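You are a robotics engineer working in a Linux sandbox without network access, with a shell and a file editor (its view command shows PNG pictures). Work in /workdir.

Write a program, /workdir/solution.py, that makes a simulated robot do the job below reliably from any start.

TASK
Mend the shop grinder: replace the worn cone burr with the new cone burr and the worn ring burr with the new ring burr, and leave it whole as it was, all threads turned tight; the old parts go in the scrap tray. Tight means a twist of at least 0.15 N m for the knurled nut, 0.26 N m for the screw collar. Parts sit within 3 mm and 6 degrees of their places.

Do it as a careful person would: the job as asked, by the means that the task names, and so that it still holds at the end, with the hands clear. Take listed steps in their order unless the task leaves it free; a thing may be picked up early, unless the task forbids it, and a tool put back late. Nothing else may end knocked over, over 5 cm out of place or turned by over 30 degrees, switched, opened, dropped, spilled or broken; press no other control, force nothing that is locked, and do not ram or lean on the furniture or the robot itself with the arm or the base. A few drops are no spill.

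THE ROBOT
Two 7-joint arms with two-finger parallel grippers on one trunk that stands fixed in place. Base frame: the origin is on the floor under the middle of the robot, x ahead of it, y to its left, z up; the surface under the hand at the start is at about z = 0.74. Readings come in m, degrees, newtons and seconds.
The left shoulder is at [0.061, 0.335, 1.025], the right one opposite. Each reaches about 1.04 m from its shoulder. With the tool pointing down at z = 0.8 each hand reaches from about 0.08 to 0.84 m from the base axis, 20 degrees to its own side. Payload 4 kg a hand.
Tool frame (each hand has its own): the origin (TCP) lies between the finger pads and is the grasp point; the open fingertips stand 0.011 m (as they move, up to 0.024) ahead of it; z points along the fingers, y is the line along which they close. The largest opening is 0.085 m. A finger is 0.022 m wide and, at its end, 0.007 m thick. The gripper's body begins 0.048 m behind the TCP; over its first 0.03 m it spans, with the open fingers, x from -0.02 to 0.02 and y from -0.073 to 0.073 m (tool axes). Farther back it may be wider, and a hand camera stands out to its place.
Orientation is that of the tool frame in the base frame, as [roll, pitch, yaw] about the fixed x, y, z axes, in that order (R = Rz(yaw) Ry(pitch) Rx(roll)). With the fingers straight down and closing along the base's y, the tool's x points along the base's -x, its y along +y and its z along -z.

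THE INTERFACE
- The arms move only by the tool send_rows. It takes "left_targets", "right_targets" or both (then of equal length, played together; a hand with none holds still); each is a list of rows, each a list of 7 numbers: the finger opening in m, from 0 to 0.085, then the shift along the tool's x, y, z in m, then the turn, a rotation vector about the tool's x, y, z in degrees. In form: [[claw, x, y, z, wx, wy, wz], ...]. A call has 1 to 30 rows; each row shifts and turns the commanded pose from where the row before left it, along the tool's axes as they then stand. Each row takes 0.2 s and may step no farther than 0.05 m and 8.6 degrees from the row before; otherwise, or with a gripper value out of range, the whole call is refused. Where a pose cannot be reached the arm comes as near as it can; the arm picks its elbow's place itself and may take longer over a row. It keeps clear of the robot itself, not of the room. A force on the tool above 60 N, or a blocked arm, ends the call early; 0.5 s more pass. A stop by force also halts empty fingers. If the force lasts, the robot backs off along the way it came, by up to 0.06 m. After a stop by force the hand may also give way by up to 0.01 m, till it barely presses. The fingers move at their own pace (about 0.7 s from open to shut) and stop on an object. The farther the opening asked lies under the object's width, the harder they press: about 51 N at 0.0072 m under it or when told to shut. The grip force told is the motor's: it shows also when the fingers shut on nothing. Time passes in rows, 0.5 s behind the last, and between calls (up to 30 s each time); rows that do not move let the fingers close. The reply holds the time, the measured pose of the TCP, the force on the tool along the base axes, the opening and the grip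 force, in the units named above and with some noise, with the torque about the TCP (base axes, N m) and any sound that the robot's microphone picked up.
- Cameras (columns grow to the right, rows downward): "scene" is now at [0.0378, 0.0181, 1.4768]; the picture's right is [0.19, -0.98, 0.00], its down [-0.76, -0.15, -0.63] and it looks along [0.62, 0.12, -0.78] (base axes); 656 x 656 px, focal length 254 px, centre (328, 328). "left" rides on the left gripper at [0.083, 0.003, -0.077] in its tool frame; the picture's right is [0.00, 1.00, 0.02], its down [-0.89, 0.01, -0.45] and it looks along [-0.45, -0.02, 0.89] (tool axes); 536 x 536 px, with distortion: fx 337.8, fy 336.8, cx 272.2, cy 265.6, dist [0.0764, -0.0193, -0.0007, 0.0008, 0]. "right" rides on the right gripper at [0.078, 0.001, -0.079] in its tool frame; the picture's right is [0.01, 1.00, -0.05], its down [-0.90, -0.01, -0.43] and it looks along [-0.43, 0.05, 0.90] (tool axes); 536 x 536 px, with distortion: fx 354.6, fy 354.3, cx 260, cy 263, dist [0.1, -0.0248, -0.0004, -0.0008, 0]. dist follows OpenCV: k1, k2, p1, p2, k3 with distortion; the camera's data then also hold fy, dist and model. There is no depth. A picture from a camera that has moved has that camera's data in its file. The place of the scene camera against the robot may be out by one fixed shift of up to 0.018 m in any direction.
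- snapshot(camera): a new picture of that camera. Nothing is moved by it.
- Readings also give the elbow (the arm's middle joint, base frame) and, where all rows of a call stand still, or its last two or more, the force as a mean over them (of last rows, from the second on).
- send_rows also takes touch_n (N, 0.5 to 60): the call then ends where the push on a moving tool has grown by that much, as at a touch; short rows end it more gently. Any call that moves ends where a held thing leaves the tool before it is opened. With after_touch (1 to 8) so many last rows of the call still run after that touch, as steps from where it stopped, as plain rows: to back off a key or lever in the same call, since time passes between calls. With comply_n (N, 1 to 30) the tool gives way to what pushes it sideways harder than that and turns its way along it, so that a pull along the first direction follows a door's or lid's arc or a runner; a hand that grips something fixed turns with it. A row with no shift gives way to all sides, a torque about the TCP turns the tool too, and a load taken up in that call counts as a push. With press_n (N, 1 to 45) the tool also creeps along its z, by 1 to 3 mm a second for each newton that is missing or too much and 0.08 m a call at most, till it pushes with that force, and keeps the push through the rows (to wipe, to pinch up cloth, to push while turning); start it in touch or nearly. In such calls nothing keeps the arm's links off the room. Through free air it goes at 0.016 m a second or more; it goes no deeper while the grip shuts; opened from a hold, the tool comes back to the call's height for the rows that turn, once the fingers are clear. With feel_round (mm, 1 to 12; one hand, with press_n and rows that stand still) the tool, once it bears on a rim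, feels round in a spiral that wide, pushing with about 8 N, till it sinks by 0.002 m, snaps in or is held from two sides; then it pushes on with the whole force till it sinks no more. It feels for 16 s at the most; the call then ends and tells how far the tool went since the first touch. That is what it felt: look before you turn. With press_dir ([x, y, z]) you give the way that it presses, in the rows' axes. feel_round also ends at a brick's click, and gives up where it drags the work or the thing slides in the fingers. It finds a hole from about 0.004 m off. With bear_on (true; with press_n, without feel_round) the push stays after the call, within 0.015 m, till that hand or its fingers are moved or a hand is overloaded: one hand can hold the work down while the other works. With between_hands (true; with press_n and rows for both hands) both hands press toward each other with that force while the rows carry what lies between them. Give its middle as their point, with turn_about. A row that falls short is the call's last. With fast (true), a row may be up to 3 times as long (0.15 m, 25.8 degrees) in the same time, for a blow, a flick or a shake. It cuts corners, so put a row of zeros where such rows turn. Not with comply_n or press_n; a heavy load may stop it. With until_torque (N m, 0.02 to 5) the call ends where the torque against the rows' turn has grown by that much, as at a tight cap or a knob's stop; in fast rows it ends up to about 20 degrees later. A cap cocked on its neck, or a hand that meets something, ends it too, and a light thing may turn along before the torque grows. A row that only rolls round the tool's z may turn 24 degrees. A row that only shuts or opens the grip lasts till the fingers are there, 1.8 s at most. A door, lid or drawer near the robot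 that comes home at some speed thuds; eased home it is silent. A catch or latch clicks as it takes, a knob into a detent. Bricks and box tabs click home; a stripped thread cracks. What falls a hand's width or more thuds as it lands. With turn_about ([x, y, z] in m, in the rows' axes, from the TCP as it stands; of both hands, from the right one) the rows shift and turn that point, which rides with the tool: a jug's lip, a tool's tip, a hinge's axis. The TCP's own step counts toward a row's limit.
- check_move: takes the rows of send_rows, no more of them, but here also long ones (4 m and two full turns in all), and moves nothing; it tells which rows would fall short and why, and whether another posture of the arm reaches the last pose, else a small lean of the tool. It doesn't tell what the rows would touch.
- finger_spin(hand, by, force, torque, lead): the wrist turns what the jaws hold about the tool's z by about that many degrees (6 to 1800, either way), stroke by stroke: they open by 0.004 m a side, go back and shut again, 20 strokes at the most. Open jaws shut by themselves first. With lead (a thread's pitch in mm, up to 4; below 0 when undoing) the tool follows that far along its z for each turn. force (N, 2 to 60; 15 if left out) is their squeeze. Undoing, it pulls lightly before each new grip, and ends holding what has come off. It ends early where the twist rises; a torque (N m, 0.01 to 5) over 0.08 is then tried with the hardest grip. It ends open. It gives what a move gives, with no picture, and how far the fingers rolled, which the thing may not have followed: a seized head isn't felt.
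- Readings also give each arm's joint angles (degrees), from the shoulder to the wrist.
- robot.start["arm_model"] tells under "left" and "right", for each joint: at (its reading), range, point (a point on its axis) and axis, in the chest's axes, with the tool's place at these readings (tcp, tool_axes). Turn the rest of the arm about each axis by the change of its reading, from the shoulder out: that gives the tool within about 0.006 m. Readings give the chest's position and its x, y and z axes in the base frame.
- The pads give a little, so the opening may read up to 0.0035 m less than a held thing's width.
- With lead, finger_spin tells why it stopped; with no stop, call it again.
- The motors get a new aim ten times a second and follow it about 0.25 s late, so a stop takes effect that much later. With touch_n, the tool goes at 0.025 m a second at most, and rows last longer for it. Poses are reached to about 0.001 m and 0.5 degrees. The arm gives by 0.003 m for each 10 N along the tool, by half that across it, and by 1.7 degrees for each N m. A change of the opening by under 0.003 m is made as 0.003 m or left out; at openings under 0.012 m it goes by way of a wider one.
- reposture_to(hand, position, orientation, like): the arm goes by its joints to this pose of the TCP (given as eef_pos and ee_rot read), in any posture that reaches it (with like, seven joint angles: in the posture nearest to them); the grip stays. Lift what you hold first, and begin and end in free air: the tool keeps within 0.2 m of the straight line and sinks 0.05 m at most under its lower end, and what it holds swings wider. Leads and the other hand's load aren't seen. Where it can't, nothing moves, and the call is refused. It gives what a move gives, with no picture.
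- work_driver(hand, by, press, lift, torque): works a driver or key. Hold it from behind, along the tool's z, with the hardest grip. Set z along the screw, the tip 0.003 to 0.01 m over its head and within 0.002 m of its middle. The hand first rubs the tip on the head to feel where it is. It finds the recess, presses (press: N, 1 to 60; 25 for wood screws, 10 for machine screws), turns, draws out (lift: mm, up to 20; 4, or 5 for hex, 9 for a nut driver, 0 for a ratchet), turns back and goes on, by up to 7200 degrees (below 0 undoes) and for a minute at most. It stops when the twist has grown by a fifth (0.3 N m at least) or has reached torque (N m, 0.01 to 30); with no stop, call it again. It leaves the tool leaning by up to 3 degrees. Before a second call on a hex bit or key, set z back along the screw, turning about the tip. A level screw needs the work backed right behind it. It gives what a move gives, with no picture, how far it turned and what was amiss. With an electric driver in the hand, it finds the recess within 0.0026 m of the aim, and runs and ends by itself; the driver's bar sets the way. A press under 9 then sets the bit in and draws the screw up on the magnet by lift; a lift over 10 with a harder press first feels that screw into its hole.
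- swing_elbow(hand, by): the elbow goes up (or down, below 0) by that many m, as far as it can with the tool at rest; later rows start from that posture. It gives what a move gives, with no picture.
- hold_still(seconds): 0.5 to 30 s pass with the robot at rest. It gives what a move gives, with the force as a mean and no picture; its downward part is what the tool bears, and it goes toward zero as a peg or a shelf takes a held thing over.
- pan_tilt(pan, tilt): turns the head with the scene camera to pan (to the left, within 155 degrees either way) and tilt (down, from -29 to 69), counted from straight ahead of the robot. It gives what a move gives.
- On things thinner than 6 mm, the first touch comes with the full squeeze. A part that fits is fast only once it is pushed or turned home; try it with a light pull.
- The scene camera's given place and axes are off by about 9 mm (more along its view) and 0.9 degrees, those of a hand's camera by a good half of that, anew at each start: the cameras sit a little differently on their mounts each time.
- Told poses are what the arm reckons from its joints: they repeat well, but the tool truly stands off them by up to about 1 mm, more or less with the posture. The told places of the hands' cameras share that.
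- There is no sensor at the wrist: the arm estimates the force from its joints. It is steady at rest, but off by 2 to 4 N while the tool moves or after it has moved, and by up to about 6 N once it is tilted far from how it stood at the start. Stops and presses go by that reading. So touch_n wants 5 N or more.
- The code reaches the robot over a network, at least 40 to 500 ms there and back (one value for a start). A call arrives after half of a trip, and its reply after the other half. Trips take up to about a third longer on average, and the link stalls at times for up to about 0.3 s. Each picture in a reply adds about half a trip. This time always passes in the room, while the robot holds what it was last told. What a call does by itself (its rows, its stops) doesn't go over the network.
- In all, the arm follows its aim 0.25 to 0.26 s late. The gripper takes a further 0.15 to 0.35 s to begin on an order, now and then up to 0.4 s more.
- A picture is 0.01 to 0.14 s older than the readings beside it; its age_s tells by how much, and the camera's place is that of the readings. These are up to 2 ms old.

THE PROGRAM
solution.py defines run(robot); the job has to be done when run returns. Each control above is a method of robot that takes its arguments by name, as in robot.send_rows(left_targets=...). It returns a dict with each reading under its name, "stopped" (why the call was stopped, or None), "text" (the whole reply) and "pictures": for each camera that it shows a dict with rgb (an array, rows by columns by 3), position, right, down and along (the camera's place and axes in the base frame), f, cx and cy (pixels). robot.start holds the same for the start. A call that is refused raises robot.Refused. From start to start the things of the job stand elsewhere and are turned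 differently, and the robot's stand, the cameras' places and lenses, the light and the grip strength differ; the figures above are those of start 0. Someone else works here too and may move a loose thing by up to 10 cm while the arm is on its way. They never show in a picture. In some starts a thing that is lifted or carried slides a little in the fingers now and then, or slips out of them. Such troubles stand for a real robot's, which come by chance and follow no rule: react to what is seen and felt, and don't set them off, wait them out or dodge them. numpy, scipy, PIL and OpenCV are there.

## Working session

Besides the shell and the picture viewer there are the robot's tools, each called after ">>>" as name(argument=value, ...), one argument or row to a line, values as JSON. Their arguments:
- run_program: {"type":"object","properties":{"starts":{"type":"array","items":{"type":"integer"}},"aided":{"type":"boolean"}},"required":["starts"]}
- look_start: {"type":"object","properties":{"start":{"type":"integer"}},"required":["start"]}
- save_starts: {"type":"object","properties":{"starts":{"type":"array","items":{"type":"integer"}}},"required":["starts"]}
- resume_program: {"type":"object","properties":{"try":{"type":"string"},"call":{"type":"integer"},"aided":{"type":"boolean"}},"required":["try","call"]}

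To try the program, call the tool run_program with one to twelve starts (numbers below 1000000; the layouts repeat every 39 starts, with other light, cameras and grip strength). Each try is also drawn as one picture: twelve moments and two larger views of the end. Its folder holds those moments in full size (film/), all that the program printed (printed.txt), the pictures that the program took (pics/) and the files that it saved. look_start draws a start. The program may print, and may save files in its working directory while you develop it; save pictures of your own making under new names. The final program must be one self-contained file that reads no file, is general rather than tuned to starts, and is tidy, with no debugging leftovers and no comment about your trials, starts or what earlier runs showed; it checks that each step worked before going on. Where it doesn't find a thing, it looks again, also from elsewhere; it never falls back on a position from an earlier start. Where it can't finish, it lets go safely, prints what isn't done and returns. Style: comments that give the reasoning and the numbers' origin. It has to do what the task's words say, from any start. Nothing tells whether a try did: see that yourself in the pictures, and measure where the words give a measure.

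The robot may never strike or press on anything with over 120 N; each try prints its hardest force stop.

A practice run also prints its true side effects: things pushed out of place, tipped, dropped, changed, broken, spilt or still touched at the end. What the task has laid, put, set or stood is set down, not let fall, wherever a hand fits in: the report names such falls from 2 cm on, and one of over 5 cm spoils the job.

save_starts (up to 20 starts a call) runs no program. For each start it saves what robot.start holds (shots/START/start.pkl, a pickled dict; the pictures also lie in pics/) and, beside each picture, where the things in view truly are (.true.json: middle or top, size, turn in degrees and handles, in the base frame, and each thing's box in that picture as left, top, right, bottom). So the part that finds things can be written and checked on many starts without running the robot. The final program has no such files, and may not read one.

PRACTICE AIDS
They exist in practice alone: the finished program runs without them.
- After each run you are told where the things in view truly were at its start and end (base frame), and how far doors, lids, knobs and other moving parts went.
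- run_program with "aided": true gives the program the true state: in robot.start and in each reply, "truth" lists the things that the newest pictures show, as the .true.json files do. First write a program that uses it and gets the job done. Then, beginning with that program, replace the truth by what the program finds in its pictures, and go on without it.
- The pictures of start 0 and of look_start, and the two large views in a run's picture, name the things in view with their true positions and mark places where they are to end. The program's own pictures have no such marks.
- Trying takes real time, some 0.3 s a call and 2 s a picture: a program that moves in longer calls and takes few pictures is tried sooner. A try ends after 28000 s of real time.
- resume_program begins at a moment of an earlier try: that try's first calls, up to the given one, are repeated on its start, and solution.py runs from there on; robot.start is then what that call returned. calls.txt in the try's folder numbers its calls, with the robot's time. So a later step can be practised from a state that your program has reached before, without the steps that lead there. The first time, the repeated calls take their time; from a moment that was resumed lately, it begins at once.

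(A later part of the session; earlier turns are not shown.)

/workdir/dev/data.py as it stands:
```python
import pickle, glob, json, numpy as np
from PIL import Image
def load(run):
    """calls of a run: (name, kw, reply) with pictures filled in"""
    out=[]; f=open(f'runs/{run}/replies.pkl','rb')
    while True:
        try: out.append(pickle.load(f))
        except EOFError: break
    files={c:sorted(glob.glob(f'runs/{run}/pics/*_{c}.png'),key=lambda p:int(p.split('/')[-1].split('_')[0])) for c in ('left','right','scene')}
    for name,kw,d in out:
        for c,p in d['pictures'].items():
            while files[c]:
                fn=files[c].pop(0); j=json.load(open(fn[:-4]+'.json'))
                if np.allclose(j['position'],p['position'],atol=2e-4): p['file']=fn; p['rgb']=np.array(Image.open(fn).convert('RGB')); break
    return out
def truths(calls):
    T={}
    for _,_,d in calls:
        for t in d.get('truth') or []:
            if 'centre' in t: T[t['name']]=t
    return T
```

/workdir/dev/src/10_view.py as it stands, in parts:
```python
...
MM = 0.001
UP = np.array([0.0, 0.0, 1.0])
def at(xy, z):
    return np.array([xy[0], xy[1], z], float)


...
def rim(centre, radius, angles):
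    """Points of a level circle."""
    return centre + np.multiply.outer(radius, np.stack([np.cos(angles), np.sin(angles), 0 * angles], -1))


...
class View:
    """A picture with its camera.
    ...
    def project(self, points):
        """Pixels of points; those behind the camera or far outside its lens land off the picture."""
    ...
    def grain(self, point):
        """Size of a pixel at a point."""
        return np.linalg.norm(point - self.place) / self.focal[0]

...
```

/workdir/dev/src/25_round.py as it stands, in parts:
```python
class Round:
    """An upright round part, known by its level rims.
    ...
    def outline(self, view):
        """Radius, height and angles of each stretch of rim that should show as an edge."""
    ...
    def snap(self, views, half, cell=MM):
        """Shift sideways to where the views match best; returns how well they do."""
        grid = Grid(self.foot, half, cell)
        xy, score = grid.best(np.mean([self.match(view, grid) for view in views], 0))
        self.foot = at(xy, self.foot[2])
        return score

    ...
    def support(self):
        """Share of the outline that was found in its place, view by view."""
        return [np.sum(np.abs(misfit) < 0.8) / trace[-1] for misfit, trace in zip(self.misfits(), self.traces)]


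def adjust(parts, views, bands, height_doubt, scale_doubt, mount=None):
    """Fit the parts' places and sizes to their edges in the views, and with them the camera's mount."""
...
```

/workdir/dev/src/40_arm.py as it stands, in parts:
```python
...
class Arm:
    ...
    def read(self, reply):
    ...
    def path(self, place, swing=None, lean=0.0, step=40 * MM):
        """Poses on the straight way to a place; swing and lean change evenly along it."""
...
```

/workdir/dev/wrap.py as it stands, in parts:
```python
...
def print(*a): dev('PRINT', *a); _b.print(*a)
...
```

```bash
cd /workdir && cat dev/p10.py; cat dev/lib0.py | head -90; ls runs; ls runs/014*; cut -c1-260 runs/014*/log.txt | head -70
```

```text
def run(robot):
    a = Arm(robot, 'left'); a.claw=0.012; tr(a); print('----')
    G = np.array([0.5995,0.1057,0])
    a.jaw(0.033); a.spin(by=120,force=40,torque=0.35,lead=1); a.log('nut'); tr(a)
    a.move(G+Z*0.95); a.jaw(0.065)
    P=np.array([0.5365,-0.068,0])
    a.go(P+Z*0.95,110); a.move(P+Z*0.80); a.move(P+Z*0.773); a.jaw(0.037); a.log('ring'); a.move(P+Z*0.96); a.go(G+Z*0.96,160); a.move(G+Z*0.91,step=0.01); tr(a)
    a.move(G+Z*0.884,touch_n=6); a.log('in'); tr(a); a.jaw(0.07); a.move(G+Z*0.95); tr(a); a.snap('a0')
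    P=np.array([0.4592,0.1989,0])
    a.go(P+Z*0.95,160); a.move(P+Z*0.82); a.move(P+Z*0.79); a.jaw(0.043); a.log('collar'); a.move(P+Z*0.97); a.go(G+Z*0.97,290); a.move(G+Z*0.93,step=0.01); tr(a)
    a.move(G+Z*0.905,touch_n=6); a.log('in'); tr(a)
    a.move(a.q-Z*0.0015)
    for i in range(12):
        d=roll(a,255,0.00053,until_torque=0.25); a.log('roll'); tr(a)
        if d['stopped']: break
        a.jaw(0.064); roll(a,-255); a.jaw(0.043)
    a.jaw(0.064); a.spin(by=120,force=40,torque=0.5,lead=0.75); a.log('collar'); tr(a)
    a.jaw(0)
    for i in range(5): roll(a,2); a.log('tw'); tr(a)
    a.jaw(0.07); a.move(G+Z*0.97); tr(a)
    R = down(120); off = R[:,1]*0.0478
    if off[0]>0: off=-off
    P=np.array([0.6205,0.2505,0]); a.claw=0.025
    a.go(P+off+Z*0.97,120); a.move(P+off+Z*0.86); a.move(P+off+Z*0.826,step=0.01); a.jaw(0); a.log('hopper'); tr(a); a.move(P+off+Z*1.01); a.move(G+off+Z*1.01); tr(a)
    a.move(G+off+Z*0.978,touch_n=6); a.log('in'); tr(a); a.jaw(0.025); a.move(G+off+Z*1.03); tr(a)
    P=np.array([0.52,0.32,0]); a.claw=0.045
    a.move(P+Z*1.03); a.move(P+Z*0.8); a.move(P+Z*0.778); a.jaw(0.016); a.move(P+Z*1.04); a.move(G+Z*1.04); tr(a); a.move(G+Z*1.008,touch_n=6); a.log('in'); a.jaw(0.045); a.move(G+Z*1.07); tr(a)
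    a.move([0.45,0.2,1.12])
import numpy as np, cv2, pickle
from scipy.spatial.transform import Rotation as Rot

_f = open('log.txt', 'w')
import builtins
def print(*a): builtins.print(*a, file=_f, flush=True)
Z = np.array([0, 0, 1.])
def down(yaw=0.0):
    """fingers down, camera on the side opposite to heading yaw"""
    return Rot.from_euler('z', yaw, degrees=True).as_matrix() @ np.diag([-1., 1., -1.])

class Arm:
    def __init__(s, robot, side):
        s.r, s.side = robot, side
        s.take(robot.start)
        s.claw = min(0.085, s.width)
        if s.grip > 3: s.claw = max(0, s.width - 0.004)
        s.sync()
    def sync(s):
        s.q, s.Q = s.p.copy(), s.R.copy()
    def take(s, d):
        s.d = d
        s.p = np.array(d[s.side + '_eef_pos'])
        s.R = Rot.from_euler('xyz', d[s.side + '_ee_rot'], degrees=True).as_matrix()
        s.width = d[s.side + '_gripper_width']
        s.grip = d[s.side + '_grip_force']
        s.F = np.array(d[s.side + '_contact_force'])
        s.T = np.array(d[s.side + '_wrist_torque'])
        return d
    def log(s, tag, j=False):
        extra = [l for l in s.d['text'].split('\n') if not l.startswith(('left_', 'right_', 'chest', 'head', 'clock', 'left joints allow','right joints allow','stops so far')) and l != s.d['stopped']]
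        print(f"{tag}: t={s.d['clock']} p={s.p} rot={s.d[s.side+'_ee_rot']} w={s.width} g={s.grip} F={s.F} T={s.T} {s.d[s.side+'_joint angles'] if j else ''} {s.d['stopped'] or ''} {extra or ''}")
    def send(s, rows, **kw):
        out = []; q, Q = s.q, s.Q; u, U = s.q, s.Q
        for r in rows:
            q = q + Q @ r[1:4]; Q = Q @ Rot.from_rotvec(r[4:], degrees=True).as_matrix()
            dp = np.round(U.T @ (q - u), 4); dw = np.round(Rot.from_matrix(U.T @ Q).as_rotvec(degrees=True), 2)
            u = u + U @ dp; U = U @ Rot.from_rotvec(dw, degrees=True).as_matrix()
            out.append([r[0], *dp, *dw])
        rows = out
        d = s.take(s.r.send_rows(**{s.side + '_targets': [[float(x) for x in r] for r in rows]}, **kw))
        for r in rows:
            s.q = s.q + s.Q @ r[1:4]
            s.Q = s.Q @ Rot.from_rotvec(r[4:], degrees=True).as_matrix()
        if d['stopped'] and "row's line" in d['stopped'] and 'touch_n' in kw: s.q[2] = s.p[2]
        elif d['stopped'] or 'out of reach' in d['text'] or 'press_n' in kw or 'comply_n' in kw: s.sync()
        return d
    def spin(s, **kw):
        s.take(s.r.finger_spin(hand=s.side, **kw)); s.sync(); s.claw = min(0.085, s.width - (0.004 if s.grip > 3 else 0))
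    def rows(s, p, R=None, step=0.04, turn=8.0):
        R = s.Q if R is None else R
        p = np.asarray(p, float)
        w = Rot.from_matrix(s.Q.T @ R).as_rotvec()
        n = int(max(1, np.ceil(np.linalg.norm(p - s.q) / step), np.ceil(np.degrees(np.linalg.norm(w)) / turn)))
        out = []
        for i in range(n):
            Ri = s.Q @ Rot.from_rotvec(w * i / n).as_matrix()
            out.append([s.claw, *(Ri.T @ (p - s.q) / n), *(np.degrees(w) / n)])
        return out
    def move(s, p, R=None, step=0.04, turn=8.0, **kw):
        rows = s.rows(p, R, step, turn)
        for i in range(0, len(rows), 30):
            d = s.send(rows[i:i + 30], **kw)
            if d['stopped']: break
        return d
    def az(s, p):
        return np.degrees(np.arctan2(p[1] - (0.33 if s.side == 'left' else -0.33), p[0] - 0.06))
    def yaw(s):
        return np.degrees(np.arctan2(s.R[1, 1], s.R[0, 1])) - 90
    def go(s, p, yaw, **kw):
        p = np.asarray(p, float)
        y0 = s.az(s.p) + (s.yaw() - s.az(s.p)) % 360
        y1 = s.az(p) + (yaw - s.az(p)) % 360
        n = int(abs(y1 - y0) // 170) + 1
        p0 = s.q
        for i in range(1, n + 1):
            d = s.move(p0 + (p - p0) * i / n, down(y0 + (y1 - y0) * i / n), **kw)
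        return d
    def jaw(s, w, n=1):
        s.claw = w
        return s.send([[w, 0, 0, 0, 0, 0, 0]] * n)
    def snap(s, name=None):
        d = s.r.snapshot(camera=s.side)
        pic = d['pictures'][s.side]
        if name:
            pickle.dump(dict(pic=pic, p=s.p, R=s.R, truth=d.get('truth')), open(name + '.pkl', 'wb'))
        s.truth = d.get('truth')
        return pic
    def mount(s):
        pic = s.snap()
003_start5
004_start0
005_start0
006_start0
007_start0
008_start0
009_start0
010_start0
011_start0
012_start0
013_start0
014_start0
016_start0
016_start25
016_start29
016_start34
017_start0
017_start25
017_start29
017_start34
018_start12
018_start13
018_start14
018_start15
018_start17
018_start21
018_start24
018_start28
018_start3
018_start31
018_start35
018_start38
a0.pkl
calls.txt
film
film.png
log.txt
pics
printed.txt
solution.py
    new cone burr [0.6, 0.106, 0.867] [0.03, 0.03, 0.024] 83.0 0 [0.855, 0.879]
    new ring burr [0.537, -0.068, 0.751] [0.045, 0.046, 0.022] 138.0 0 [0.74, 0.762]
    spacer ring [0.427, -0.01, 0.743] [0.019, 0.019, 0.007] -146.0 0 [0.74, 0.747]
    bean hopper [0.621, 0.251, 0.783] [0.1, 0.1, 0.087] -97.0 0 [0.74, 0.827]
    finger guard [0.621, 0.251, 0.782] [0.054, 0.054, 0.061] -98.0 0 [0.752, 0.813]
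    hopper lid [0.521, 0.32, 0.755] [0.104, 0.104, 0.031] -98.0 0 [0.74, 0.771]
    knurled nut [0.6, 0.106, 0.895] [0.021, 0.021, 0.017] 161.0 0 [0.887, 0.903]
    screw collar [0.46, 0.199, 0.764] [0.06, 0.06, 0.048] 130.0 0 [0.74, 0.788]
    worn cone burr [0.726, 0.331, 0.755] [0.03, 0.03, 0.024] -99.0 0 [0.743, 0.768]
    worn ring burr [0.735, 0.272, 0.755] [0.045, 0.046, 0.022] -98.0 0 [0.743, 0.766]
----
nut: t=716.9 p=[0.5991 0.1054 0.9128] rot=[-179.9, -0.1, 44.7] w=0.0315 g=0.0 F=[-0.6  0.1 -0.7] T=[ 0.   -0.07  0.02]  the twist at the wrist rose to the torque asked for ['fingers rolled: 49.0', 'strokes: 2', 'stopped: the twist at the wrist rose to the torq
    knurled nut [0.6, 0.106, 0.895] [0.021, 0.021, 0.017] 159.0 0 [0.887, 0.903]
ring: t=726.2 p=[ 0.537  -0.0678  0.7731] rot=[179.9, 0.2, -69.9] w=0.0459 g=44.0 F=[-0.3  0.2  0.2] T=[-0.02 -0.07 -0.19]   
    new ring burr [0.6, 0.106, 0.888] [0.045, 0.046, 0.022] -172.0 0 [0.877, 0.899]
in: t=733.6 p=[0.6005 0.1053 0.8887] rot=[-179.9, 0.1, -19.9] w=0.0459 g=44.1 F=[-1.2 -0.6 -0.4] T=[ 0.07 -0.26 -0.01]  stopped in row 1 (left hand): the force on the tool changed by as much as was asked; the commanded pose now lies on the row's line, as far a
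    new ring burr [0.6, 0.106, 0.866] [0.045, 0.046, 0.022] -172.0 0 [0.855, 0.878]
    new ring burr [0.6, 0.106, 0.866] [0.045, 0.046, 0.022] -172.0 0 [0.855, 0.877]
collar: t=741.5 p=[0.4588 0.1994 0.7897] rot=[-179.9, 0.1, -19.9] w=0.0513 g=50.4 F=[-0.9  0.8 -0.3] T=[ 0.02 -0.16 -0.04]   
    screw collar [0.6, 0.106, 0.903] [0.06, 0.06, 0.048] -100.0 0 [0.879, 0.928]
in: t=750.4 p=[0.5992 0.1057 0.9107] rot=[179.8, -0.2, 109.9] w=0.0513 g=48.9 F=[-1.4  0.2  1.1] T=[ 0.02 -0.3  -0.01]  stopped in row 1 (left hand): the force on the tool changed by as much as was asked; the commanded pose now lies on the row's line, as far a
    screw collar [0.6, 0.106, 0.885] [0.06, 0.06, 0.048] -101.0 0 [0.861, 0.909]
roll: t=757.8 p=[0.5991 0.1056 0.9102] rot=[179.8, 0.0, -144.9] w=0.0513 g=49.3 F=[-4.4 -0.2  2.1] T=[ 0.01 -0.06 -0.01]   
    screw collar [0.6, 0.106, 0.884] [0.06, 0.06, 0.048] 4.0 0 [0.86, 0.908]
roll: t=774.3 p=[0.5987 0.1054 0.908 ] rot=[179.8, -0.2, -145.1] w=0.0513 g=50.2 F=[-2.8 -2.7 -0.4] T=[ 0.   -0.22 -0.04]   
    screw collar [0.6, 0.106, 0.884] [0.06, 0.06, 0.048] 110.0 0 [0.86, 0.908]
roll: t=790.6 p=[0.5989 0.1052 0.9078] rot=[179.8, -0.1, -145.2] w=0.0516 g=49.6 F=[-2.1 -2.8  0.4] T=[-0.13 -0.03 -0.04]   
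    screw collar [0.6, 0.106, 0.883] [0.06, 0.06, 0.048] -146.0 0 [0.859, 0.907]
roll: t=807.5 p=[0.5983 0.1052 0.9076] rot=[179.9, -0.2, -144.9] w=0.0513 g=49.6 F=[-2.3 -3.7  0. ] T=[ 0.13 -0.13 -0.02]   
    screw collar [0.6, 0.106, 0.883] [0.06, 0.06, 0.048] -41.0 0 [0.858, 0.907]
roll: t=823.8 p=[0.599  0.1055 0.9067] rot=[179.8, -0.1, -145.1] w=0.0516 g=49.7 F=[-3.5  0.  -0.1] T=[-0.13  0.15 -0.02]   
    screw collar [0.6, 0.106, 0.882] [0.06, 0.06, 0.048] 64.0 0 [0.858, 0.906]
roll: t=843.6 p=[0.5989 0.1056 0.9066] rot=[179.9, -0.1, -144.7] w=0.0516 g=50.2 F=[-4.2 -0.2  0.6] T=[ 0.07 -0.14 -0.03]   
    screw collar [0.6, 0.106, 0.881] [0.06, 0.06, 0.048] 169.0 0 [0.857, 0.905]
roll: t=861.1 p=[0.5988 0.1055 0.9059] rot=[-180.0, -0.1, -144.8] w=0.0513 g=49.7 F=[-2.9 -0.4  0.6] T=[-0.01  0.19  0.01]   
    screw collar [0.6, 0.106, 0.881] [0.06, 0.06, 0.048] -86.0 0 [0.857, 0.905]
roll: t=878.5 p=[0.5988 0.1053 0.9051] rot=[179.8, -0.1, -144.9] w=0.0516 g=50.0 F=[-1.2 -3.3 -0.9] T=[-0.02 -0.06 -0.01]   
    screw collar [0.6, 0.106, 0.88] [0.06, 0.06, 0.048] 19.0 0 [0.856, 0.904]
roll: t=893.2 p=[0.5996 0.1054 0.9056] rot=[179.7, -0.1, -30.5] w=0.0516 g=50.4 F=[-1.2 -1.8  0.5] T=[ 0.07 -0.32 -0.31]  stopped in row 17 (left hand): the torque grew by the amount asked; the commanded pose is now the measured one 
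    screw collar [0.6, 0.106, 0.88] [0.06, 0.06, 0.048] -122.0 0 [0.856, 0.904]
collar: t=907.5 p=[0.5993 0.1055 0.906 ] rot=[179.7, 0.0, -45.4] w=0.0645 g=0.0 F=[-2.   0.1 -0.1] T=[-0.02 -0.26 -0.16]  the twist at the wrist rose to the torque asked for ['fingers rolled: 1.0', 'strokes: 2', 'stopped: the twist at the wrist rose to the tor
    screw collar [0.6, 0.106, 0.88] [0.06, 0.06, 0.048] -136.0 0 [0.856, 0.904]
tw: t=909.9 p=[0.5991 0.1057 0.906 ] rot=[179.7, 0.0, -46.7] w=0.0516 g=50.1 F=[-2.4  0.1  0.3] T=[-0.03 -0.35  0.3 ]   
    screw collar [0.6, 0.106, 0.88] [0.06, 0.06, 0.048] -137.0 0 [0.856, 0.904]
tw: t=910.7 p=[0.5991 0.1057 0.906 ] rot=[179.7, 0.0, -47.8] w=0.0516 g=50.9 F=[-1.4 -0.6 -0.1] T=[ 0.08 -0.17  0.7 ]   
tw: t=911.5 p=[0.5991 0.1057 0.906 ] rot=[179.8, 0.0, -50.2] w=0.0516 g=50.0 F=[-0.6 -1.3  0.1] T=[ 0.16 -0.04  0.54]   
tw: t=912.2 p=[0.5991 0.1056 0.906 ] rot=[179.8, 0.0, -52.5] w=0.0516 g=49.4 F=[-0.1 -0.4 -0.3] T=[ 0.09 -0.04  0.47]   
tw: t=913.0 p=[0.5991 0.1056 0.9061] rot=[179.9, 0.0, -54.7] w=0.0513 g=49.1 F=[ 0.   0.2 -0.7] T=[ 0.01 -0.02  0.33]   
hopper: t=920.5 p=[0.5783 0.2264 0.8257] rot=[179.9, -0.1, -60.1] w=0.0033 g=46.0 F=[-1.1 -0.1  1. ] T=[-0.03 -0.19 -0.03]   
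    bean hopper [0.621, 0.25, 0.783] [0.1, 0.1, 0.087] -97.0 0 [0.74, 0.827]
    finger guard [0.621, 0.251, 0.782] [0.054, 0.054, 0.061] -97.0 0 [0.752, 0.813]
    bean hopper [0.601, 0.106, 0.967] [0.1, 0.1, 0.087] -97.0 0 [0.924, 1.011]
    finger guard [0.601, 0.106, 0.966] [0.054, 0.054, 0.061] -97.0 0 [0.936, 0.997]
in: t=925.6 p=[0.5574 0.0817 0.9814] rot=[180.0, -0.1, -60.1] w=0.0033 g=46.1 F=[-0.5 -0.3  0. ] T=[ 0.05 -0.12 -0.07]  stopped in row 1 (left hand): the force on the tool changed by as much as was asked; the commanded pose now lies on the row's line, as far a
    bean hopper [0.6, 0.105, 0.939] [0.1, 0.1, 0.087] -97.0 0 [0.895, 0.983]
    finger guard [0.6, 0.106, 0.938] [0.054, 0.054, 0.061] -97.0 0 [0.908, 0.969]
    bean hopper [0.6, 0.105, 0.939] [0.1, 0.1, 0.087] -97.0 0 [0.896, 0.982]
    hopper lid [0.6, 0.107, 1.018] [0.104, 0.104, 0.031] -98.0 0 [1.002, 1.034]
in: t=941.3 p=[0.5997 0.107  1.0138] rot=[180.0, -0.2, -60.1] w=0.024 g=39.4 F=[-1.3  0.1  0.2] T=[ 0.01 -0.21  0.03]  stopped in row 1 (left hand): the force on the tool changed by as much as was asked; the commanded pose now lies on the row's line, as far al
    bean hopper [0.6, 0.106, 0.939] [0.1, 0.1, 0.087] -98.0 0 [0.896, 0.982]
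    finger guard [0.6, 0.106, 0.938] [0.054, 0.054, 0.061] -98.0 0 [0.908, 0.969]
    hopper lid [0.6, 0.107, 0.992] [0.104, 0.104, 0.031] -98.0 0 [0.976, 1.007]
```

View /workdir/start0/pics/000_scene.png

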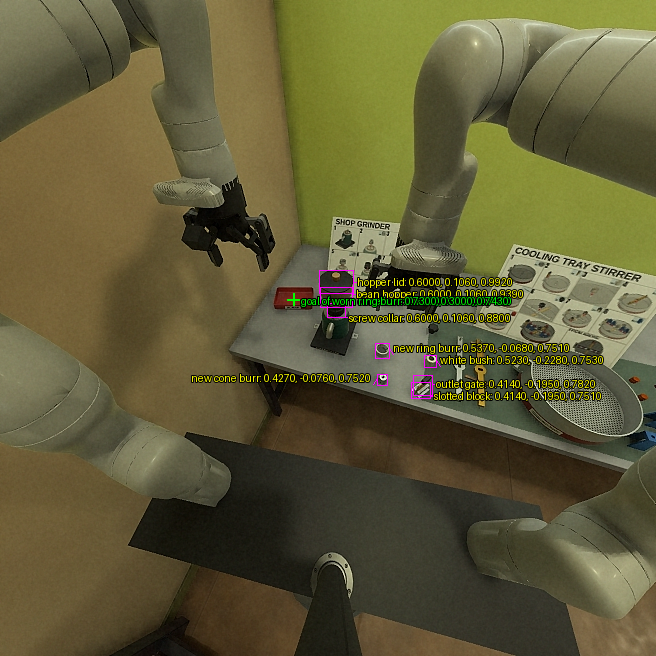

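```bash
cd /workdir && ls runs/00[5-9]*/*.pkl runs/01[0-4]*/*.pkl | tr '\n' ' '; cat dev/mont.py; python dev/mont.py pics/a.png 6 300 $(ls runs/00[5-9]*/*.pkl runs/01[0-4]*/*.pkl | head -36)
```

```text
runs/005_start0/h0.pkl runs/005_start0/h1.pkl runs/005_start0/h2.pkl runs/005_start0/lid0.pkl runs/005_start0/lid1.pkl runs/005_start0/lid2.pkl runs/005_start0/lid3.pkl runs/005_start0/lid4.pkl runs/006_start0/a0.pkl runs/006_start0/a1.pkl runs/006_start0/a2.pkl runs/006_start0/a3.pkl runs/006_start0/a4.pkl runs/006_start0/a5.pkl runs/006_start0/a6.pkl runs/006_start0/a7.pkl runs/007_start0/a0.pkl runs/007_start0/a1.pkl runs/007_start0/a2.pkl runs/007_start0/a3.pkl runs/007_start0/a4.pkl runs/009_start0/a0.pkl runs/009_start0/a1.pkl runs/009_start0/a2.pkl runs/009_start0/a3.pkl runs/009_start0/a4.pkl runs/009_start0/a5.pkl runs/010_start0/a0.pkl runs/010_start0/a1.pkl runs/010_start0/a2.pkl runs/010_start0/a3.pkl runs/010_start0/a4.pkl runs/010_start0/a5.pkl runs/011_start0/a0.pkl runs/011_start0/a1.pkl runs/011_start0/a2.pkl runs/011_start0/a3.pkl runs/011_start0/a4.pkl runs/011_start0/a5.pkl runs/011_start0/a6.pkl runs/011_start0/a7.pkl runs/012_start0/a0.pkl runs/014_start0/a0.pkl import sys
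from PIL import Image, ImageDraw
import pickle, os
def load(f):
    if f.endswith('.pkl'): return Image.fromarray(pickle.load(open(f,'rb'))['pic']['rgb'])
    return Image.open(f).convert('RGB')
out=sys.argv[1]; cols=int(sys.argv[2]); size=int(sys.argv[3]); fs=sys.argv[4:]
crop=None
if fs[0].startswith('crop='): crop=tuple(map(int,fs[0][5:].split(','))); fs=fs[1:]
ims=[load(f) for f in fs]
if crop: ims=[i.crop(crop) for i in ims]
h=int(size*ims[0].size[1]/ims[0].size[0])
W=Image.new('RGB',(cols*size,((len(ims)+cols-1)//cols)*h))
for i,im in enumerate(ims):
    im=im.resize((size,h),Image.LANCZOS); ImageDraw.Draw(im).text((3,3),'/'.join(fs[i].split('/')[1:]),fill=(255,255,0))
    W.paste(im,((i%cols)*size,(i//cols)*h))
W.save(out)
```

View /workdir/pics/a.png

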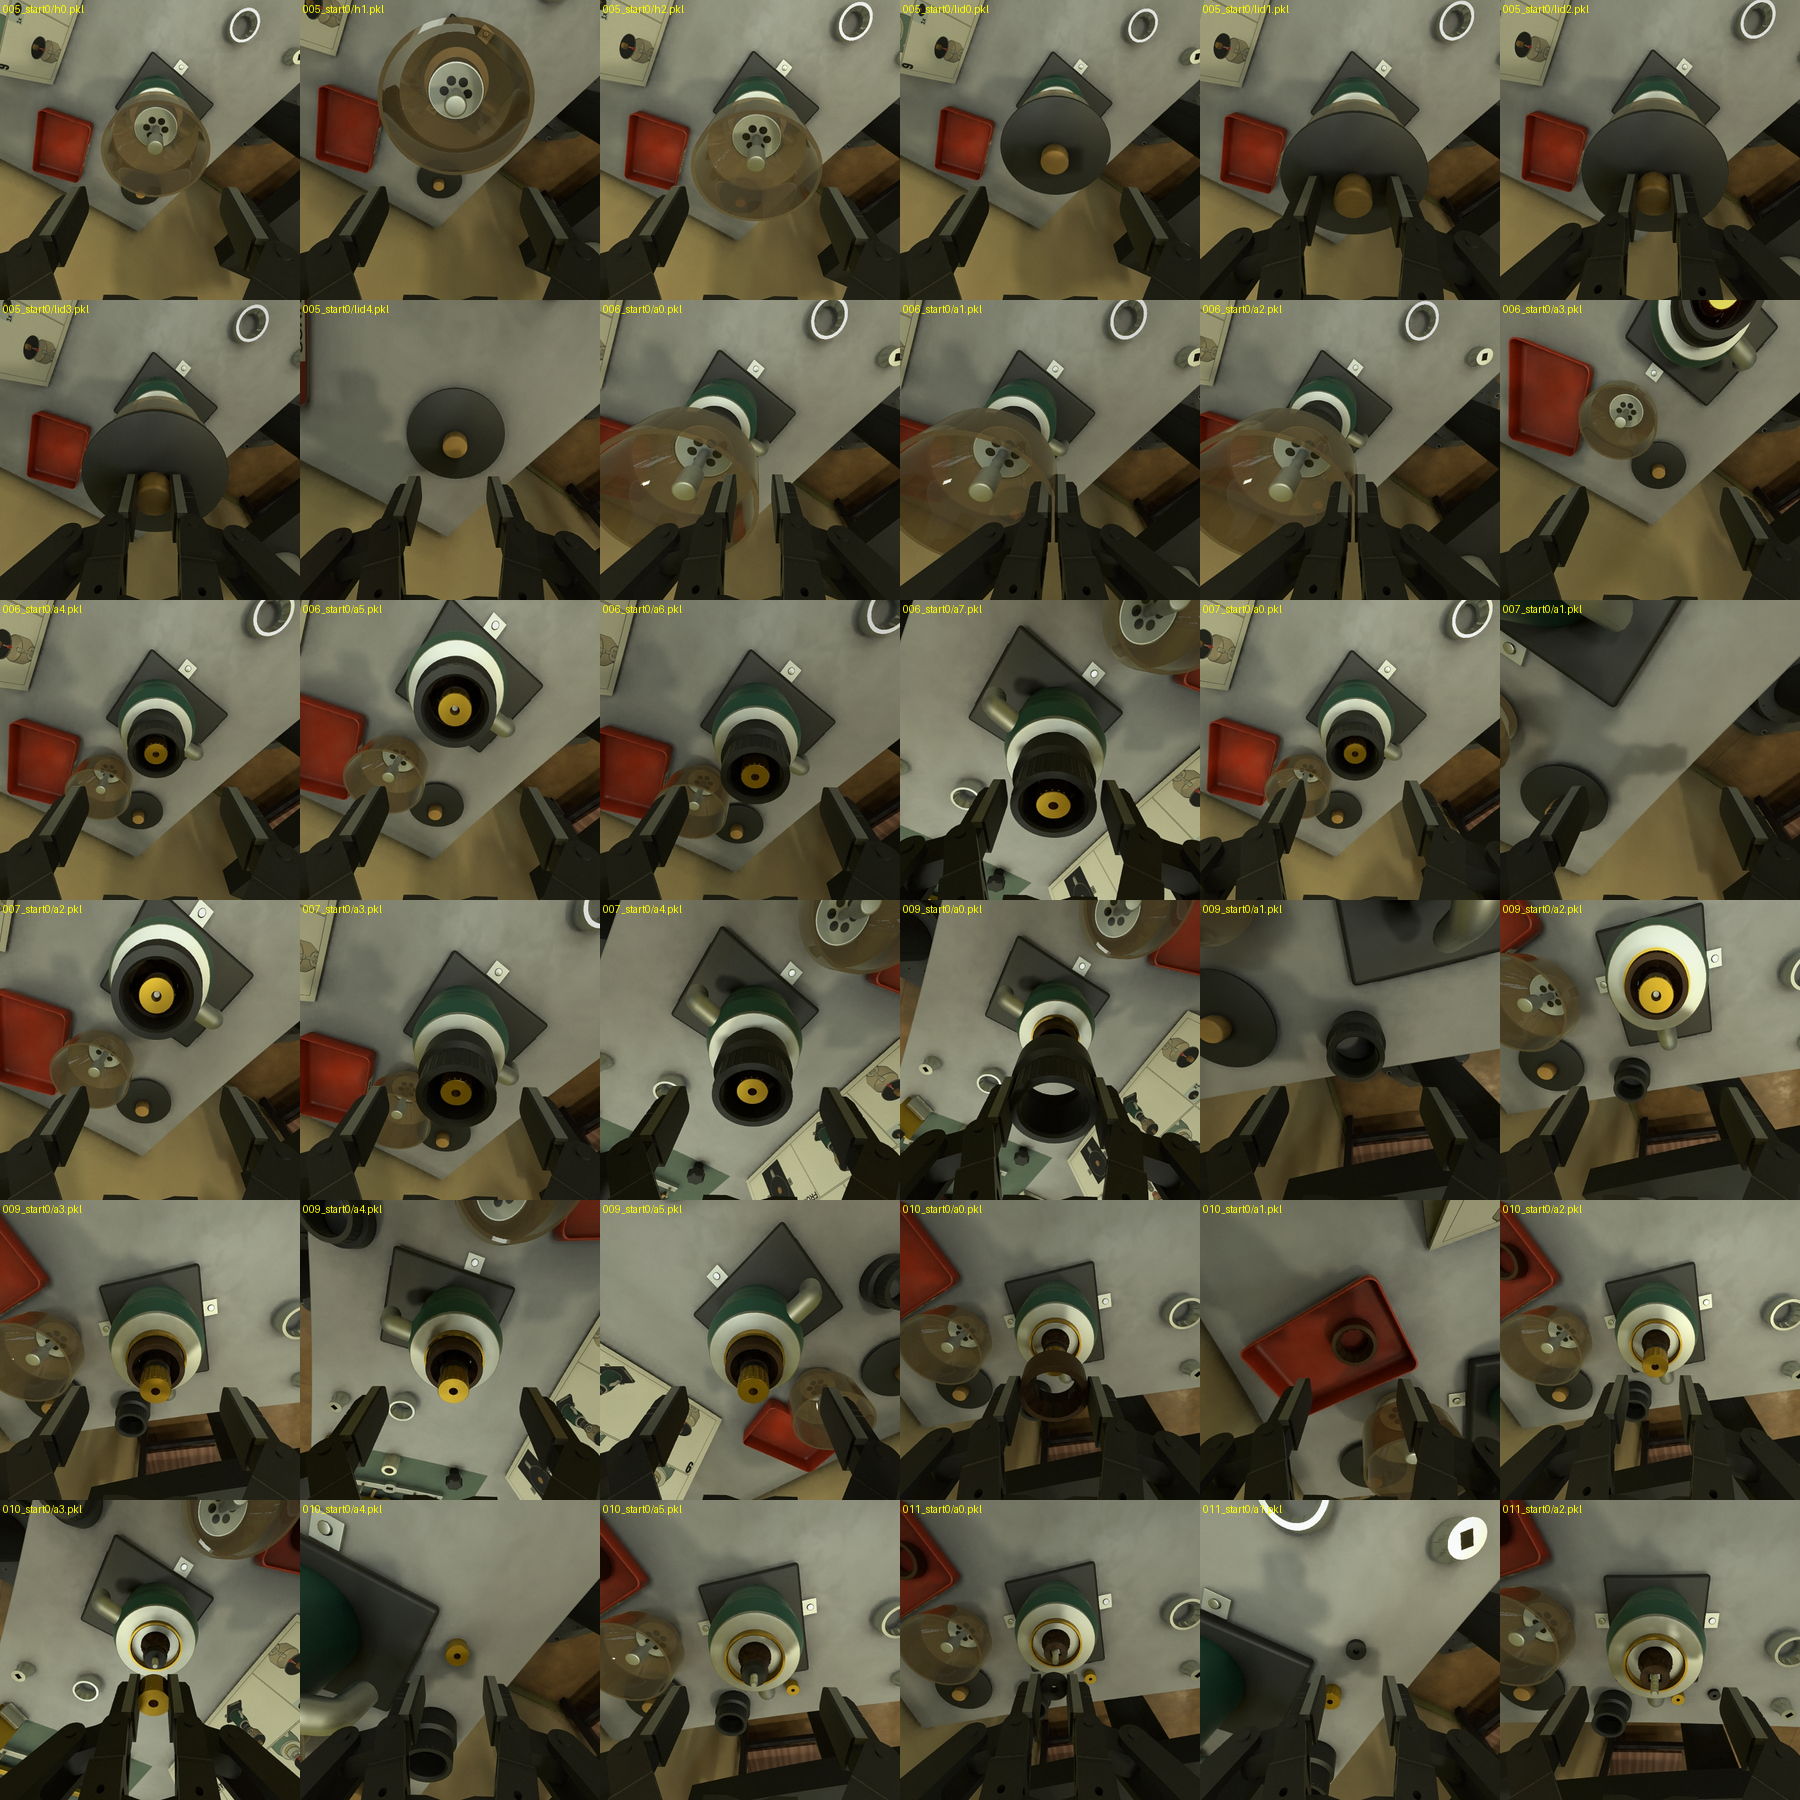

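```bash
cd /workdir && python dev/mont.py pics/a.png 4 400 crop=130,150,410,430 runs/011_start0/a{1,2,3,4,5,6,7}.pkl runs/012_start0/a0.pkl runs/009_start0/a{0,1}.pkl runs/010_start0/a4.pkl runs/006_start0/a3.pkl; cat runs/014_start0/printed.txt | head -20; cat dev/p9.py dev/p8.py
```

```text
def th(a,name):
    return [t for t in a.d['truth'] if t['name']==name][0]
def run(robot):
    a = Arm(robot, 'left'); a.claw=0.012; print('----')
    def e(tag):
        extra = [l for l in a.d['text'].split('\n') if not l.startswith(('left', 'right', 'chest', 'head', 'clock'))]
        print(tag, a.d['clock'], 'yaw %.1f cmd %.1f'%(a.yaw()%360,(np.degrees(np.arctan2(a.Q[1,1],a.Q[0,1]))-90)%360), a.width, a.grip, 'Tz', a.T[2], 'nut', th(a,'knurled nut')['yaw'], extra or '')
    e('start')
    a.jaw(0.033); e('open'); roll(a,-30); e('back'); roll(a,15-6); e('fwd'); a.jaw(0.0); e('shut')
    for i in range(6): roll(a,3); e('3')
    for i in range(3): roll(a,8); e('8')
    for t in (0.3,0.5,0.8): roll(a,40,step=2,until_torque=t); e(f'until {t}')
    a.jaw(0.033); e('open')
    for t in (0.25,0.4,0.8):
        a.spin(by=90,force=40,torque=t,lead=1); e(f'spin {t}')
    a.jaw(0); e('shut')
    for i in range(8): roll(a,-2); e('-2')
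    roll(a,-60); e('undo'); a.jaw(0.04)
def run(robot):
    a = Arm(robot, 'left'); a.claw=0.012; tr(a); print('----')
    G = np.array([0.5995,0.1057,0])
    a.go(G+Z*0.94,82); a.move(G+Z*0.886,touch_n=8); a.log('in'); tr(a); a.jaw(0.04); a.move(G+Z*0.95); tr(a)
    P=np.array([0.46,0.03,0])
    a.go(P+Z*0.95,110); a.move(P+Z*0.78); a.move(P+Z*0.766); a.jaw(0.012); a.log('sp'); a.move(P+Z*0.95); a.go(G+Z*0.95,160); a.move(G+Z*0.93); tr(a)
    a.move(G+Z*0.90,touch_n=6); a.log('in'); tr(a); a.jaw(0.04); a.move(G+Z*0.95); tr(a)
    P=np.array([0.4672,0.0889,0])
    a.go(P+Z*0.95,110); a.move(P+Z*0.78); a.move(P+Z*0.767); a.jaw(0.012); a.log('nut'); a.move(P+Z*0.95); a.go(G+Z*0.95,290); a.move(G+Z*0.93); tr(a)
    a.move(G+Z*0.91,touch_n=6); a.log('in'); tr(a)
    a.move(a.q-Z*0.0015)
    for i in range(10):
        d=roll(a,255,0.0007,until_torque=0.2); a.log('roll'); tr(a)
        if d['stopped']:
            print(d['text']); break
        a.jaw(0.033); roll(a,-255); a.jaw(0.012)
    a.snap('a0')
    for i in range(10):
        roll(a,1); a.log('tw'); tr(a)
```

View /workdir/pics/a.png

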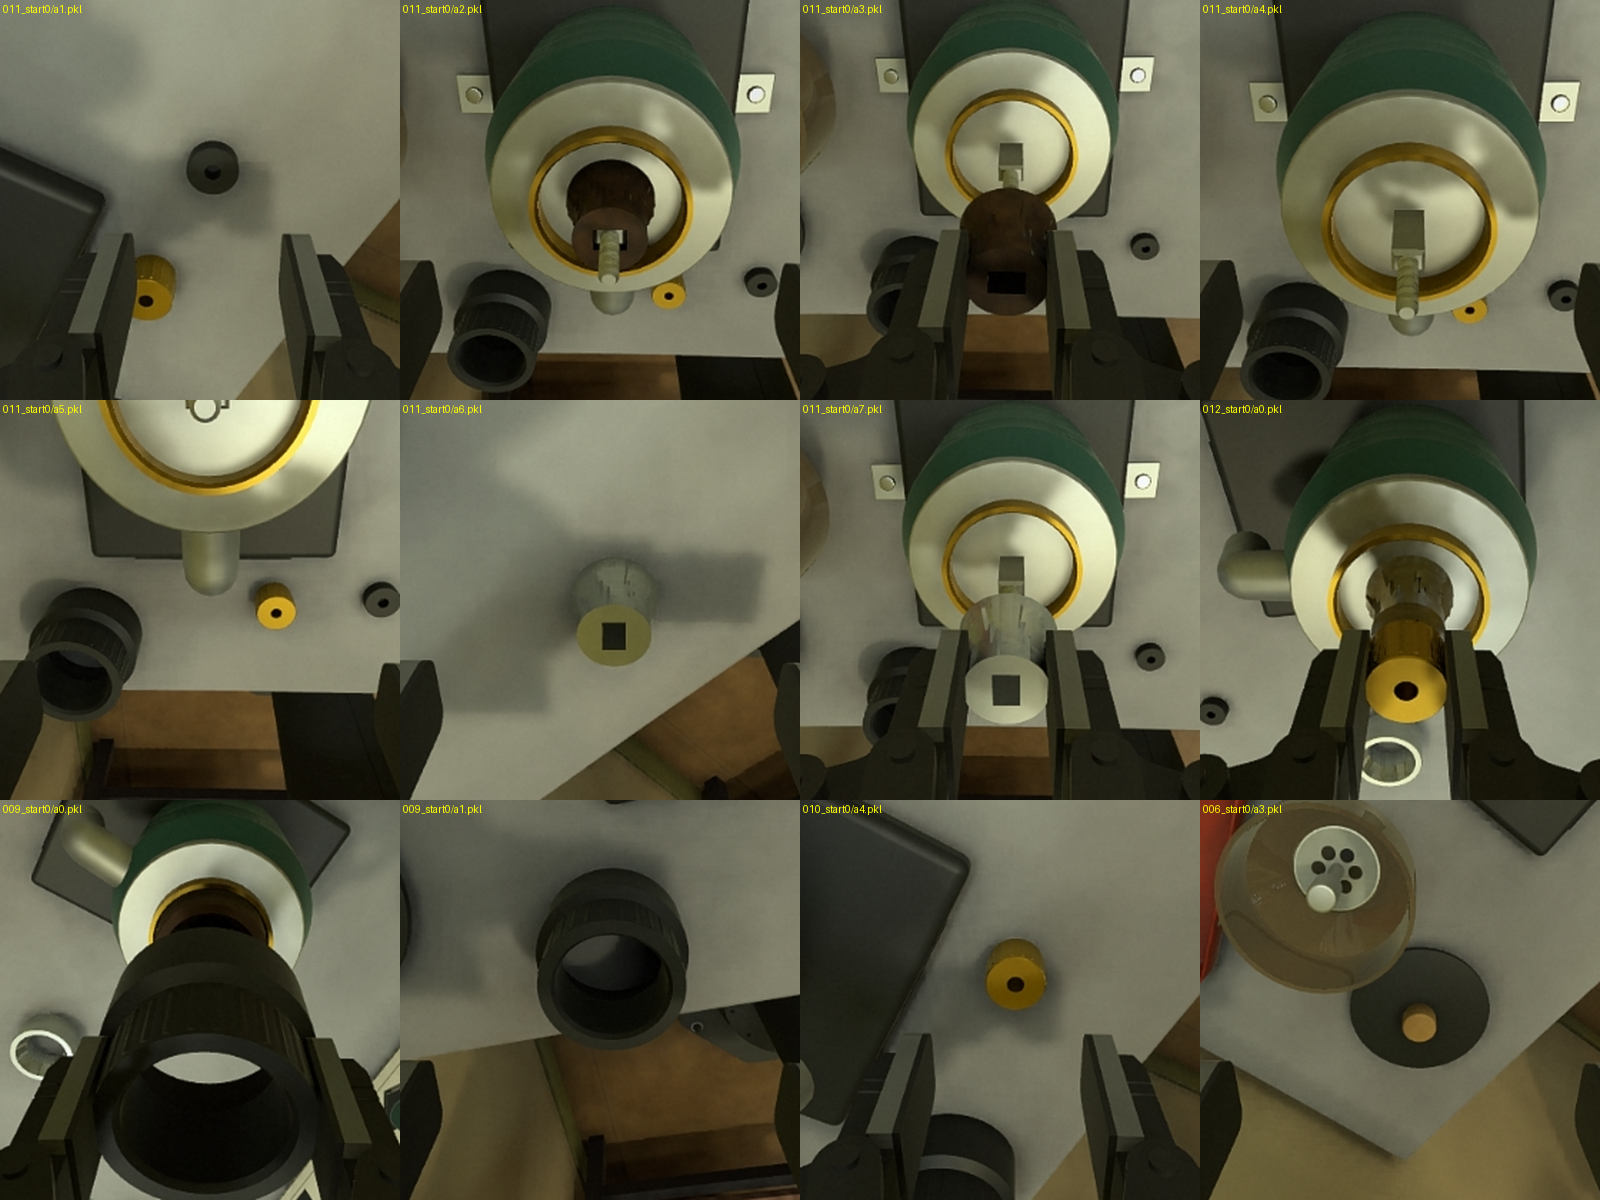

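```bash
cd /workdir && cat > dev/t_shape.py <<'EOF'
import sys,time; sys.path.insert(0,'dev')
from data import *
for f in sorted(glob.glob('dev/src/[12]*.py')): exec(open(f).read())
np.set_printoptions(precision=2,suppress=True,linewidth=200)
mount,foot,scale=pickle.load(open('runs/017_start0/cal.pkl','rb')); print(mount,foot,scale)
cases=[('009_start0/a1','screw collar',[(30,0),(30,18),(25.6,48)],21,48),('010_start0/a4','knurled nut',[(10.3,0),(10.3,16.5)],3,16.5),('011_start0/a1','spacer ring',[(9.5,0),(9.5,8)],3.2,8),
('006_start0/a3','bean hopper',[(50,86)],46.5,86),('005_start0/h0','bean hopper',[(50,86)],46.5,86),('009_start0/a3','knurled nut',[(10.3,16.5)],3,16.5),('006_start0/a5','screw collar',[(30,0),(30,18),(25.6,48)],21,48),('011_start0/a6','new cone burr',[(11.2,23.5),(15,0)],None,23.5)]
ims=[]
for f,n,rims,bore,h in cases:
    d=pickle.load(open(f'runs/{f}.pkl','rb')); v=View(d['pic'],mount); t=[t for t in d['truth'] if t['name']==n][0]
    p=Round(rims,bore,at(t['centre'],t['foot_top_z'][0]),1.0); f0=p.foot.copy()
    s=p.snap([v],0.006,0.5*MM); adjust([p],[v],[1.5*MM,1*MM],0.0001,0.05)
    print(f,n,round(s,2),(p.foot-f0)*1000,round(p.scale,3),np.array(p.support()))
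    c=v.project(p.foot+UP*h*MM/2); R=int(max(r for r,_ in rims)*MM/v.grain(p.top)*1.6); k=440/(2*R)
    M=np.array([[k,0,220-k*c[0]],[0,k,220-k*c[1]]]); im=cv2.warpAffine(d['pic']['rgb'],M,(440,440),flags=cv2.INTER_CUBIC); im=np.uint8(255*(im/255)**0.6)
    for r,hh,a in p.outline(v):
        for q in v.project(rim(p.foot+UP*hh*p.scale,r*p.scale,a)): cv2.circle(im,tuple(np.round((q-c)*k+220).astype(int).tolist()),1,(255,0,255),-1)
    ims.append(im)
Image.fromarray(np.vstack([np.hstack(ims[:4]),np.hstack(ims[4:])])).save('pics/a.png')
EOF
python dev/t_shape.py; grep -v "^    " runs/009_start0/log.txt | cut -c1-200 | head -24;  grep -v "^    " runs/010_start0/log.txt | cut -c1-200 | head -24
```

```text
[-0.    0.01 -0.01  0.31 -0.16  0.05] [0.6  0.11 0.98] 1.0064590445177704
009_start0/a1 screw collar 0.75 [-1.76 -0.28  0.  ] 1.002 [0.78]
010_start0/a4 knurled nut 0.79 [-1.07 -0.63  0.  ] 1.01 [0.92]
011_start0/a1 spacer ring 0.79 [-0.44  0.17 -0.  ] 0.992 [0.98]
006_start0/a3 bean hopper 0.67 [-0.72 -0.87 -0.  ] 1.0 [0.74]
005_start0/h0 bean hopper 0.64 [-1.04 -0.23  0.  ] 1.001 [0.65]
009_start0/a3 knurled nut 0.75 [-0.69 -0.49  0.  ] 1.02 [0.92]
006_start0/a5 screw collar 0.75 [-0.95 -0.29  0.  ] 1.004 [0.87]
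011_start0/a6 new cone burr 0.62 [-1.27 -0.04  0.  ] 1.003 [0.69]
pull: t=111.4 p=[0.5992 0.1057 0.9066] rot=[-179.7, 0.1, 112.5] w=0.0516 g=39.6 F=[ 0.6 -0.5 -3.6] T=[ 0.09 -0.17 -0.05] [40.7, 47.2, 38.5, 68.2, -28.7, 73.8, -116.1]  
pull: t=128.6 p=[0.5994 0.1055 0.9074] rot=[-179.7, 0.0, 112.7] w=0.0513 g=43.6 F=[ 3.9 -2.1 -3. ] T=[-0.15  0.26 -0.13] [40.3, 47.0, 37.5, 68.0, -27.8, 73.8, -116.9]  
pull: t=145.5 p=[0.5994 0.1053 0.9071] rot=[-179.8, 0.1, 112.7] w=0.0513 g=39.1 F=[ 0.5 -1.3 -3.3] T=[-0.01 -0.36 -0.07] [40.8, 47.2, 38.6, 68.2, -28.7, 73.9, -116.3]  
pull: t=163.6 p=[0.5993 0.1054 0.9065] rot=[-179.7, 0.0, 112.4] w=0.0513 g=39.9 F=[ 0.5  0.  -4. ] T=[-0.11 -0.11  0.05] [40.4, 47.2, 37.8, 68.0, -28.1, 73.8, -116.5]  
pull: t=180.6 p=[0.5993 0.1052 0.907 ] rot=[-179.8, 0.1, 112.9] w=0.0513 g=39.3 F=[ 1.  -2.4 -2.8] T=[-0.11 -0.06 -0.07] [40.5, 47.0, 37.8, 68.2, -28.1, 73.6, -116.9]  
pull: t=198.0 p=[0.5994 0.1056 0.9071] rot=[-179.8, 0.1, 112.8] w=0.0513 g=39.6 F=[-0.3 -1.  -3.9] T=[-0.03 -0.35 -0.01] [40.4, 47.0, 37.6, 68.2, -27.9, 73.6, -116.9]  
pull: t=215.8 p=[0.5993 0.1062 0.9087] rot=[-179.8, -0.1, 112.5] w=0.0513 g=40.0 F=[-0.9  0.  -0.3] T=[-0.06 -0.24 -0.08] [40.5, 47.1, 38.0, 67.9, -28.0, 74.0, -116.6]  
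pull: t=233.6 p=[0.5993 0.1058 0.9093] rot=[179.9, 0.0, 112.7] w=0.0513 g=39.2 F=[-0.2  1.8 -1.5] T=[-0.21 -0.07 -0.04] [40.7, 46.8, 38.0, 68.3, -27.9, 73.6, -116.8]  
up: t=237.3 p=[0.5988 0.1058 0.9646] rot=[179.9, 0.0, 112.7] w=0.0513 g=39.6 F=[-1.5  0.8 -1.6] T=[-0.11 -0.28 -0.11]   
set: t=245.1 p=[0.4588 0.1989 0.7852] rot=[180.0, -0.1, -19.6] w=0.0513 g=39.7 F=[-1.2  0.6 -0.4] T=[-0.08 -0.15 -0.09] [23.6, 36.9, 8.0, 111.3, -9.0, 32.3, 10.0] stopped in row 1 (left hand): the for
----
at [599.5 105.7 920. ] [-0.5 -0.7  1.1] [-0.3  0.9 -1.2] 
x+ [599.8 105.7 920. ] [-0.7 -0.3  1. ] [-0.3  0.9 -1.2] 
x+ [600.1 105.7 920. ] [ 0.1 -0.   1.1] [0.1 1.3 0.1] 
x+ [600.4 105.7 920. ] [-0.2 -0.   1. ] [0.  1.3 0. ] 
x+ [600.7 105.7 920. ] [-0.5 -0.1  1.1] [0.  1.3 0.1] 
x+ [601.  105.7 920. ] [-0.8 -0.   1. ] [0.  1.3 0.1] 
x+ [601.3 105.7 920. ] [-0.3  0.1  0.9] [-0.3 -0.1 -0.6] 
x- [601.  105.7 920. ] [-0.1 -0.   0.9] [-0.3 -0.1 -0.6] 
x- [600.7 105.7 920. ] [-0.7 -0.1  1.2] [-1.1  0.1  0. ] 
x- [600.4 105.7 920. ] [-0.3 -0.   1.3] [-1.2  0.1  0. ] 
x- [600.1 105.7 920. ] [-0.  -0.   1.2] [-1.2  0.1  0. ] 
x- [599.8 105.7 920. ] [-1.  -0.4  0.7] [-1.  -0.2 -0.1] 
x- [599.5 105.7 920. ] [-0.2 -0.2  0.7] [-1.2  0.4 -0.4] 
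down [599.5 105.7 888. ] [-0.2 -0.4  1.3] [-1.1  1.2 -1.6] 
ring: t=281.9 p=[0.5992 0.1055 0.8884] rot=[-179.9, 0.5, -20.0] w=0.0459 g=42.1 F=[-0.5  1.3 -1.6] T=[-0.23 -0.1  -0.04]   
up: t=285.0 p=[0.5994 0.1056 0.9513] rot=[-179.9, 0.4, -20.0] w=0.0459 g=42.0 F=[-0.8  0.4 -1.9] T=[ 0.05 -0.08 -0.08]   
set: t=290.2 p=[0.7342 0.2711 0.7766] rot=[180.0, 0.3, -19.9] w=0.0459 g=41.9 F=[ 0.1  0.1 -1.1] T=[-0.03  0.01 -0.09] [7.5, 65.8, 8.0, 44.9, -7.7, 69.9, 18.4] stopped in row 1 (left hand): the force 
nut [599.5 105.7 913. ] [-0.5 -0.3 -0.5] [-1.4  0.1 -0.5] 
nut: t=298.5 p=[0.5989 0.1056 0.9129] rot=[-179.9, 0.3, -19.9] w=0.0207 g=50.7 F=[-1.2 -0.2  0.1] T=[ 0.05 -0.25 -0.04]   
z+ [599.5 105.7 914. ] [-0.6 -0.1 -1.1] [-0.4 -0.9 -2.9] 
z+ [599.5 105.7 915. ] [-0.6 -0.1 -2.1] [-0.4 -0.9 -5.7] 
z+ [599.5 105.7 916. ] [-0.6 -0.1 -3.1] [-0.4 -1.  -8.7] 
z+ [599.5 105.7 917. ] [-0.6 -0.1 -4.1] [ -0.5  -0.9 -10.4] 
```

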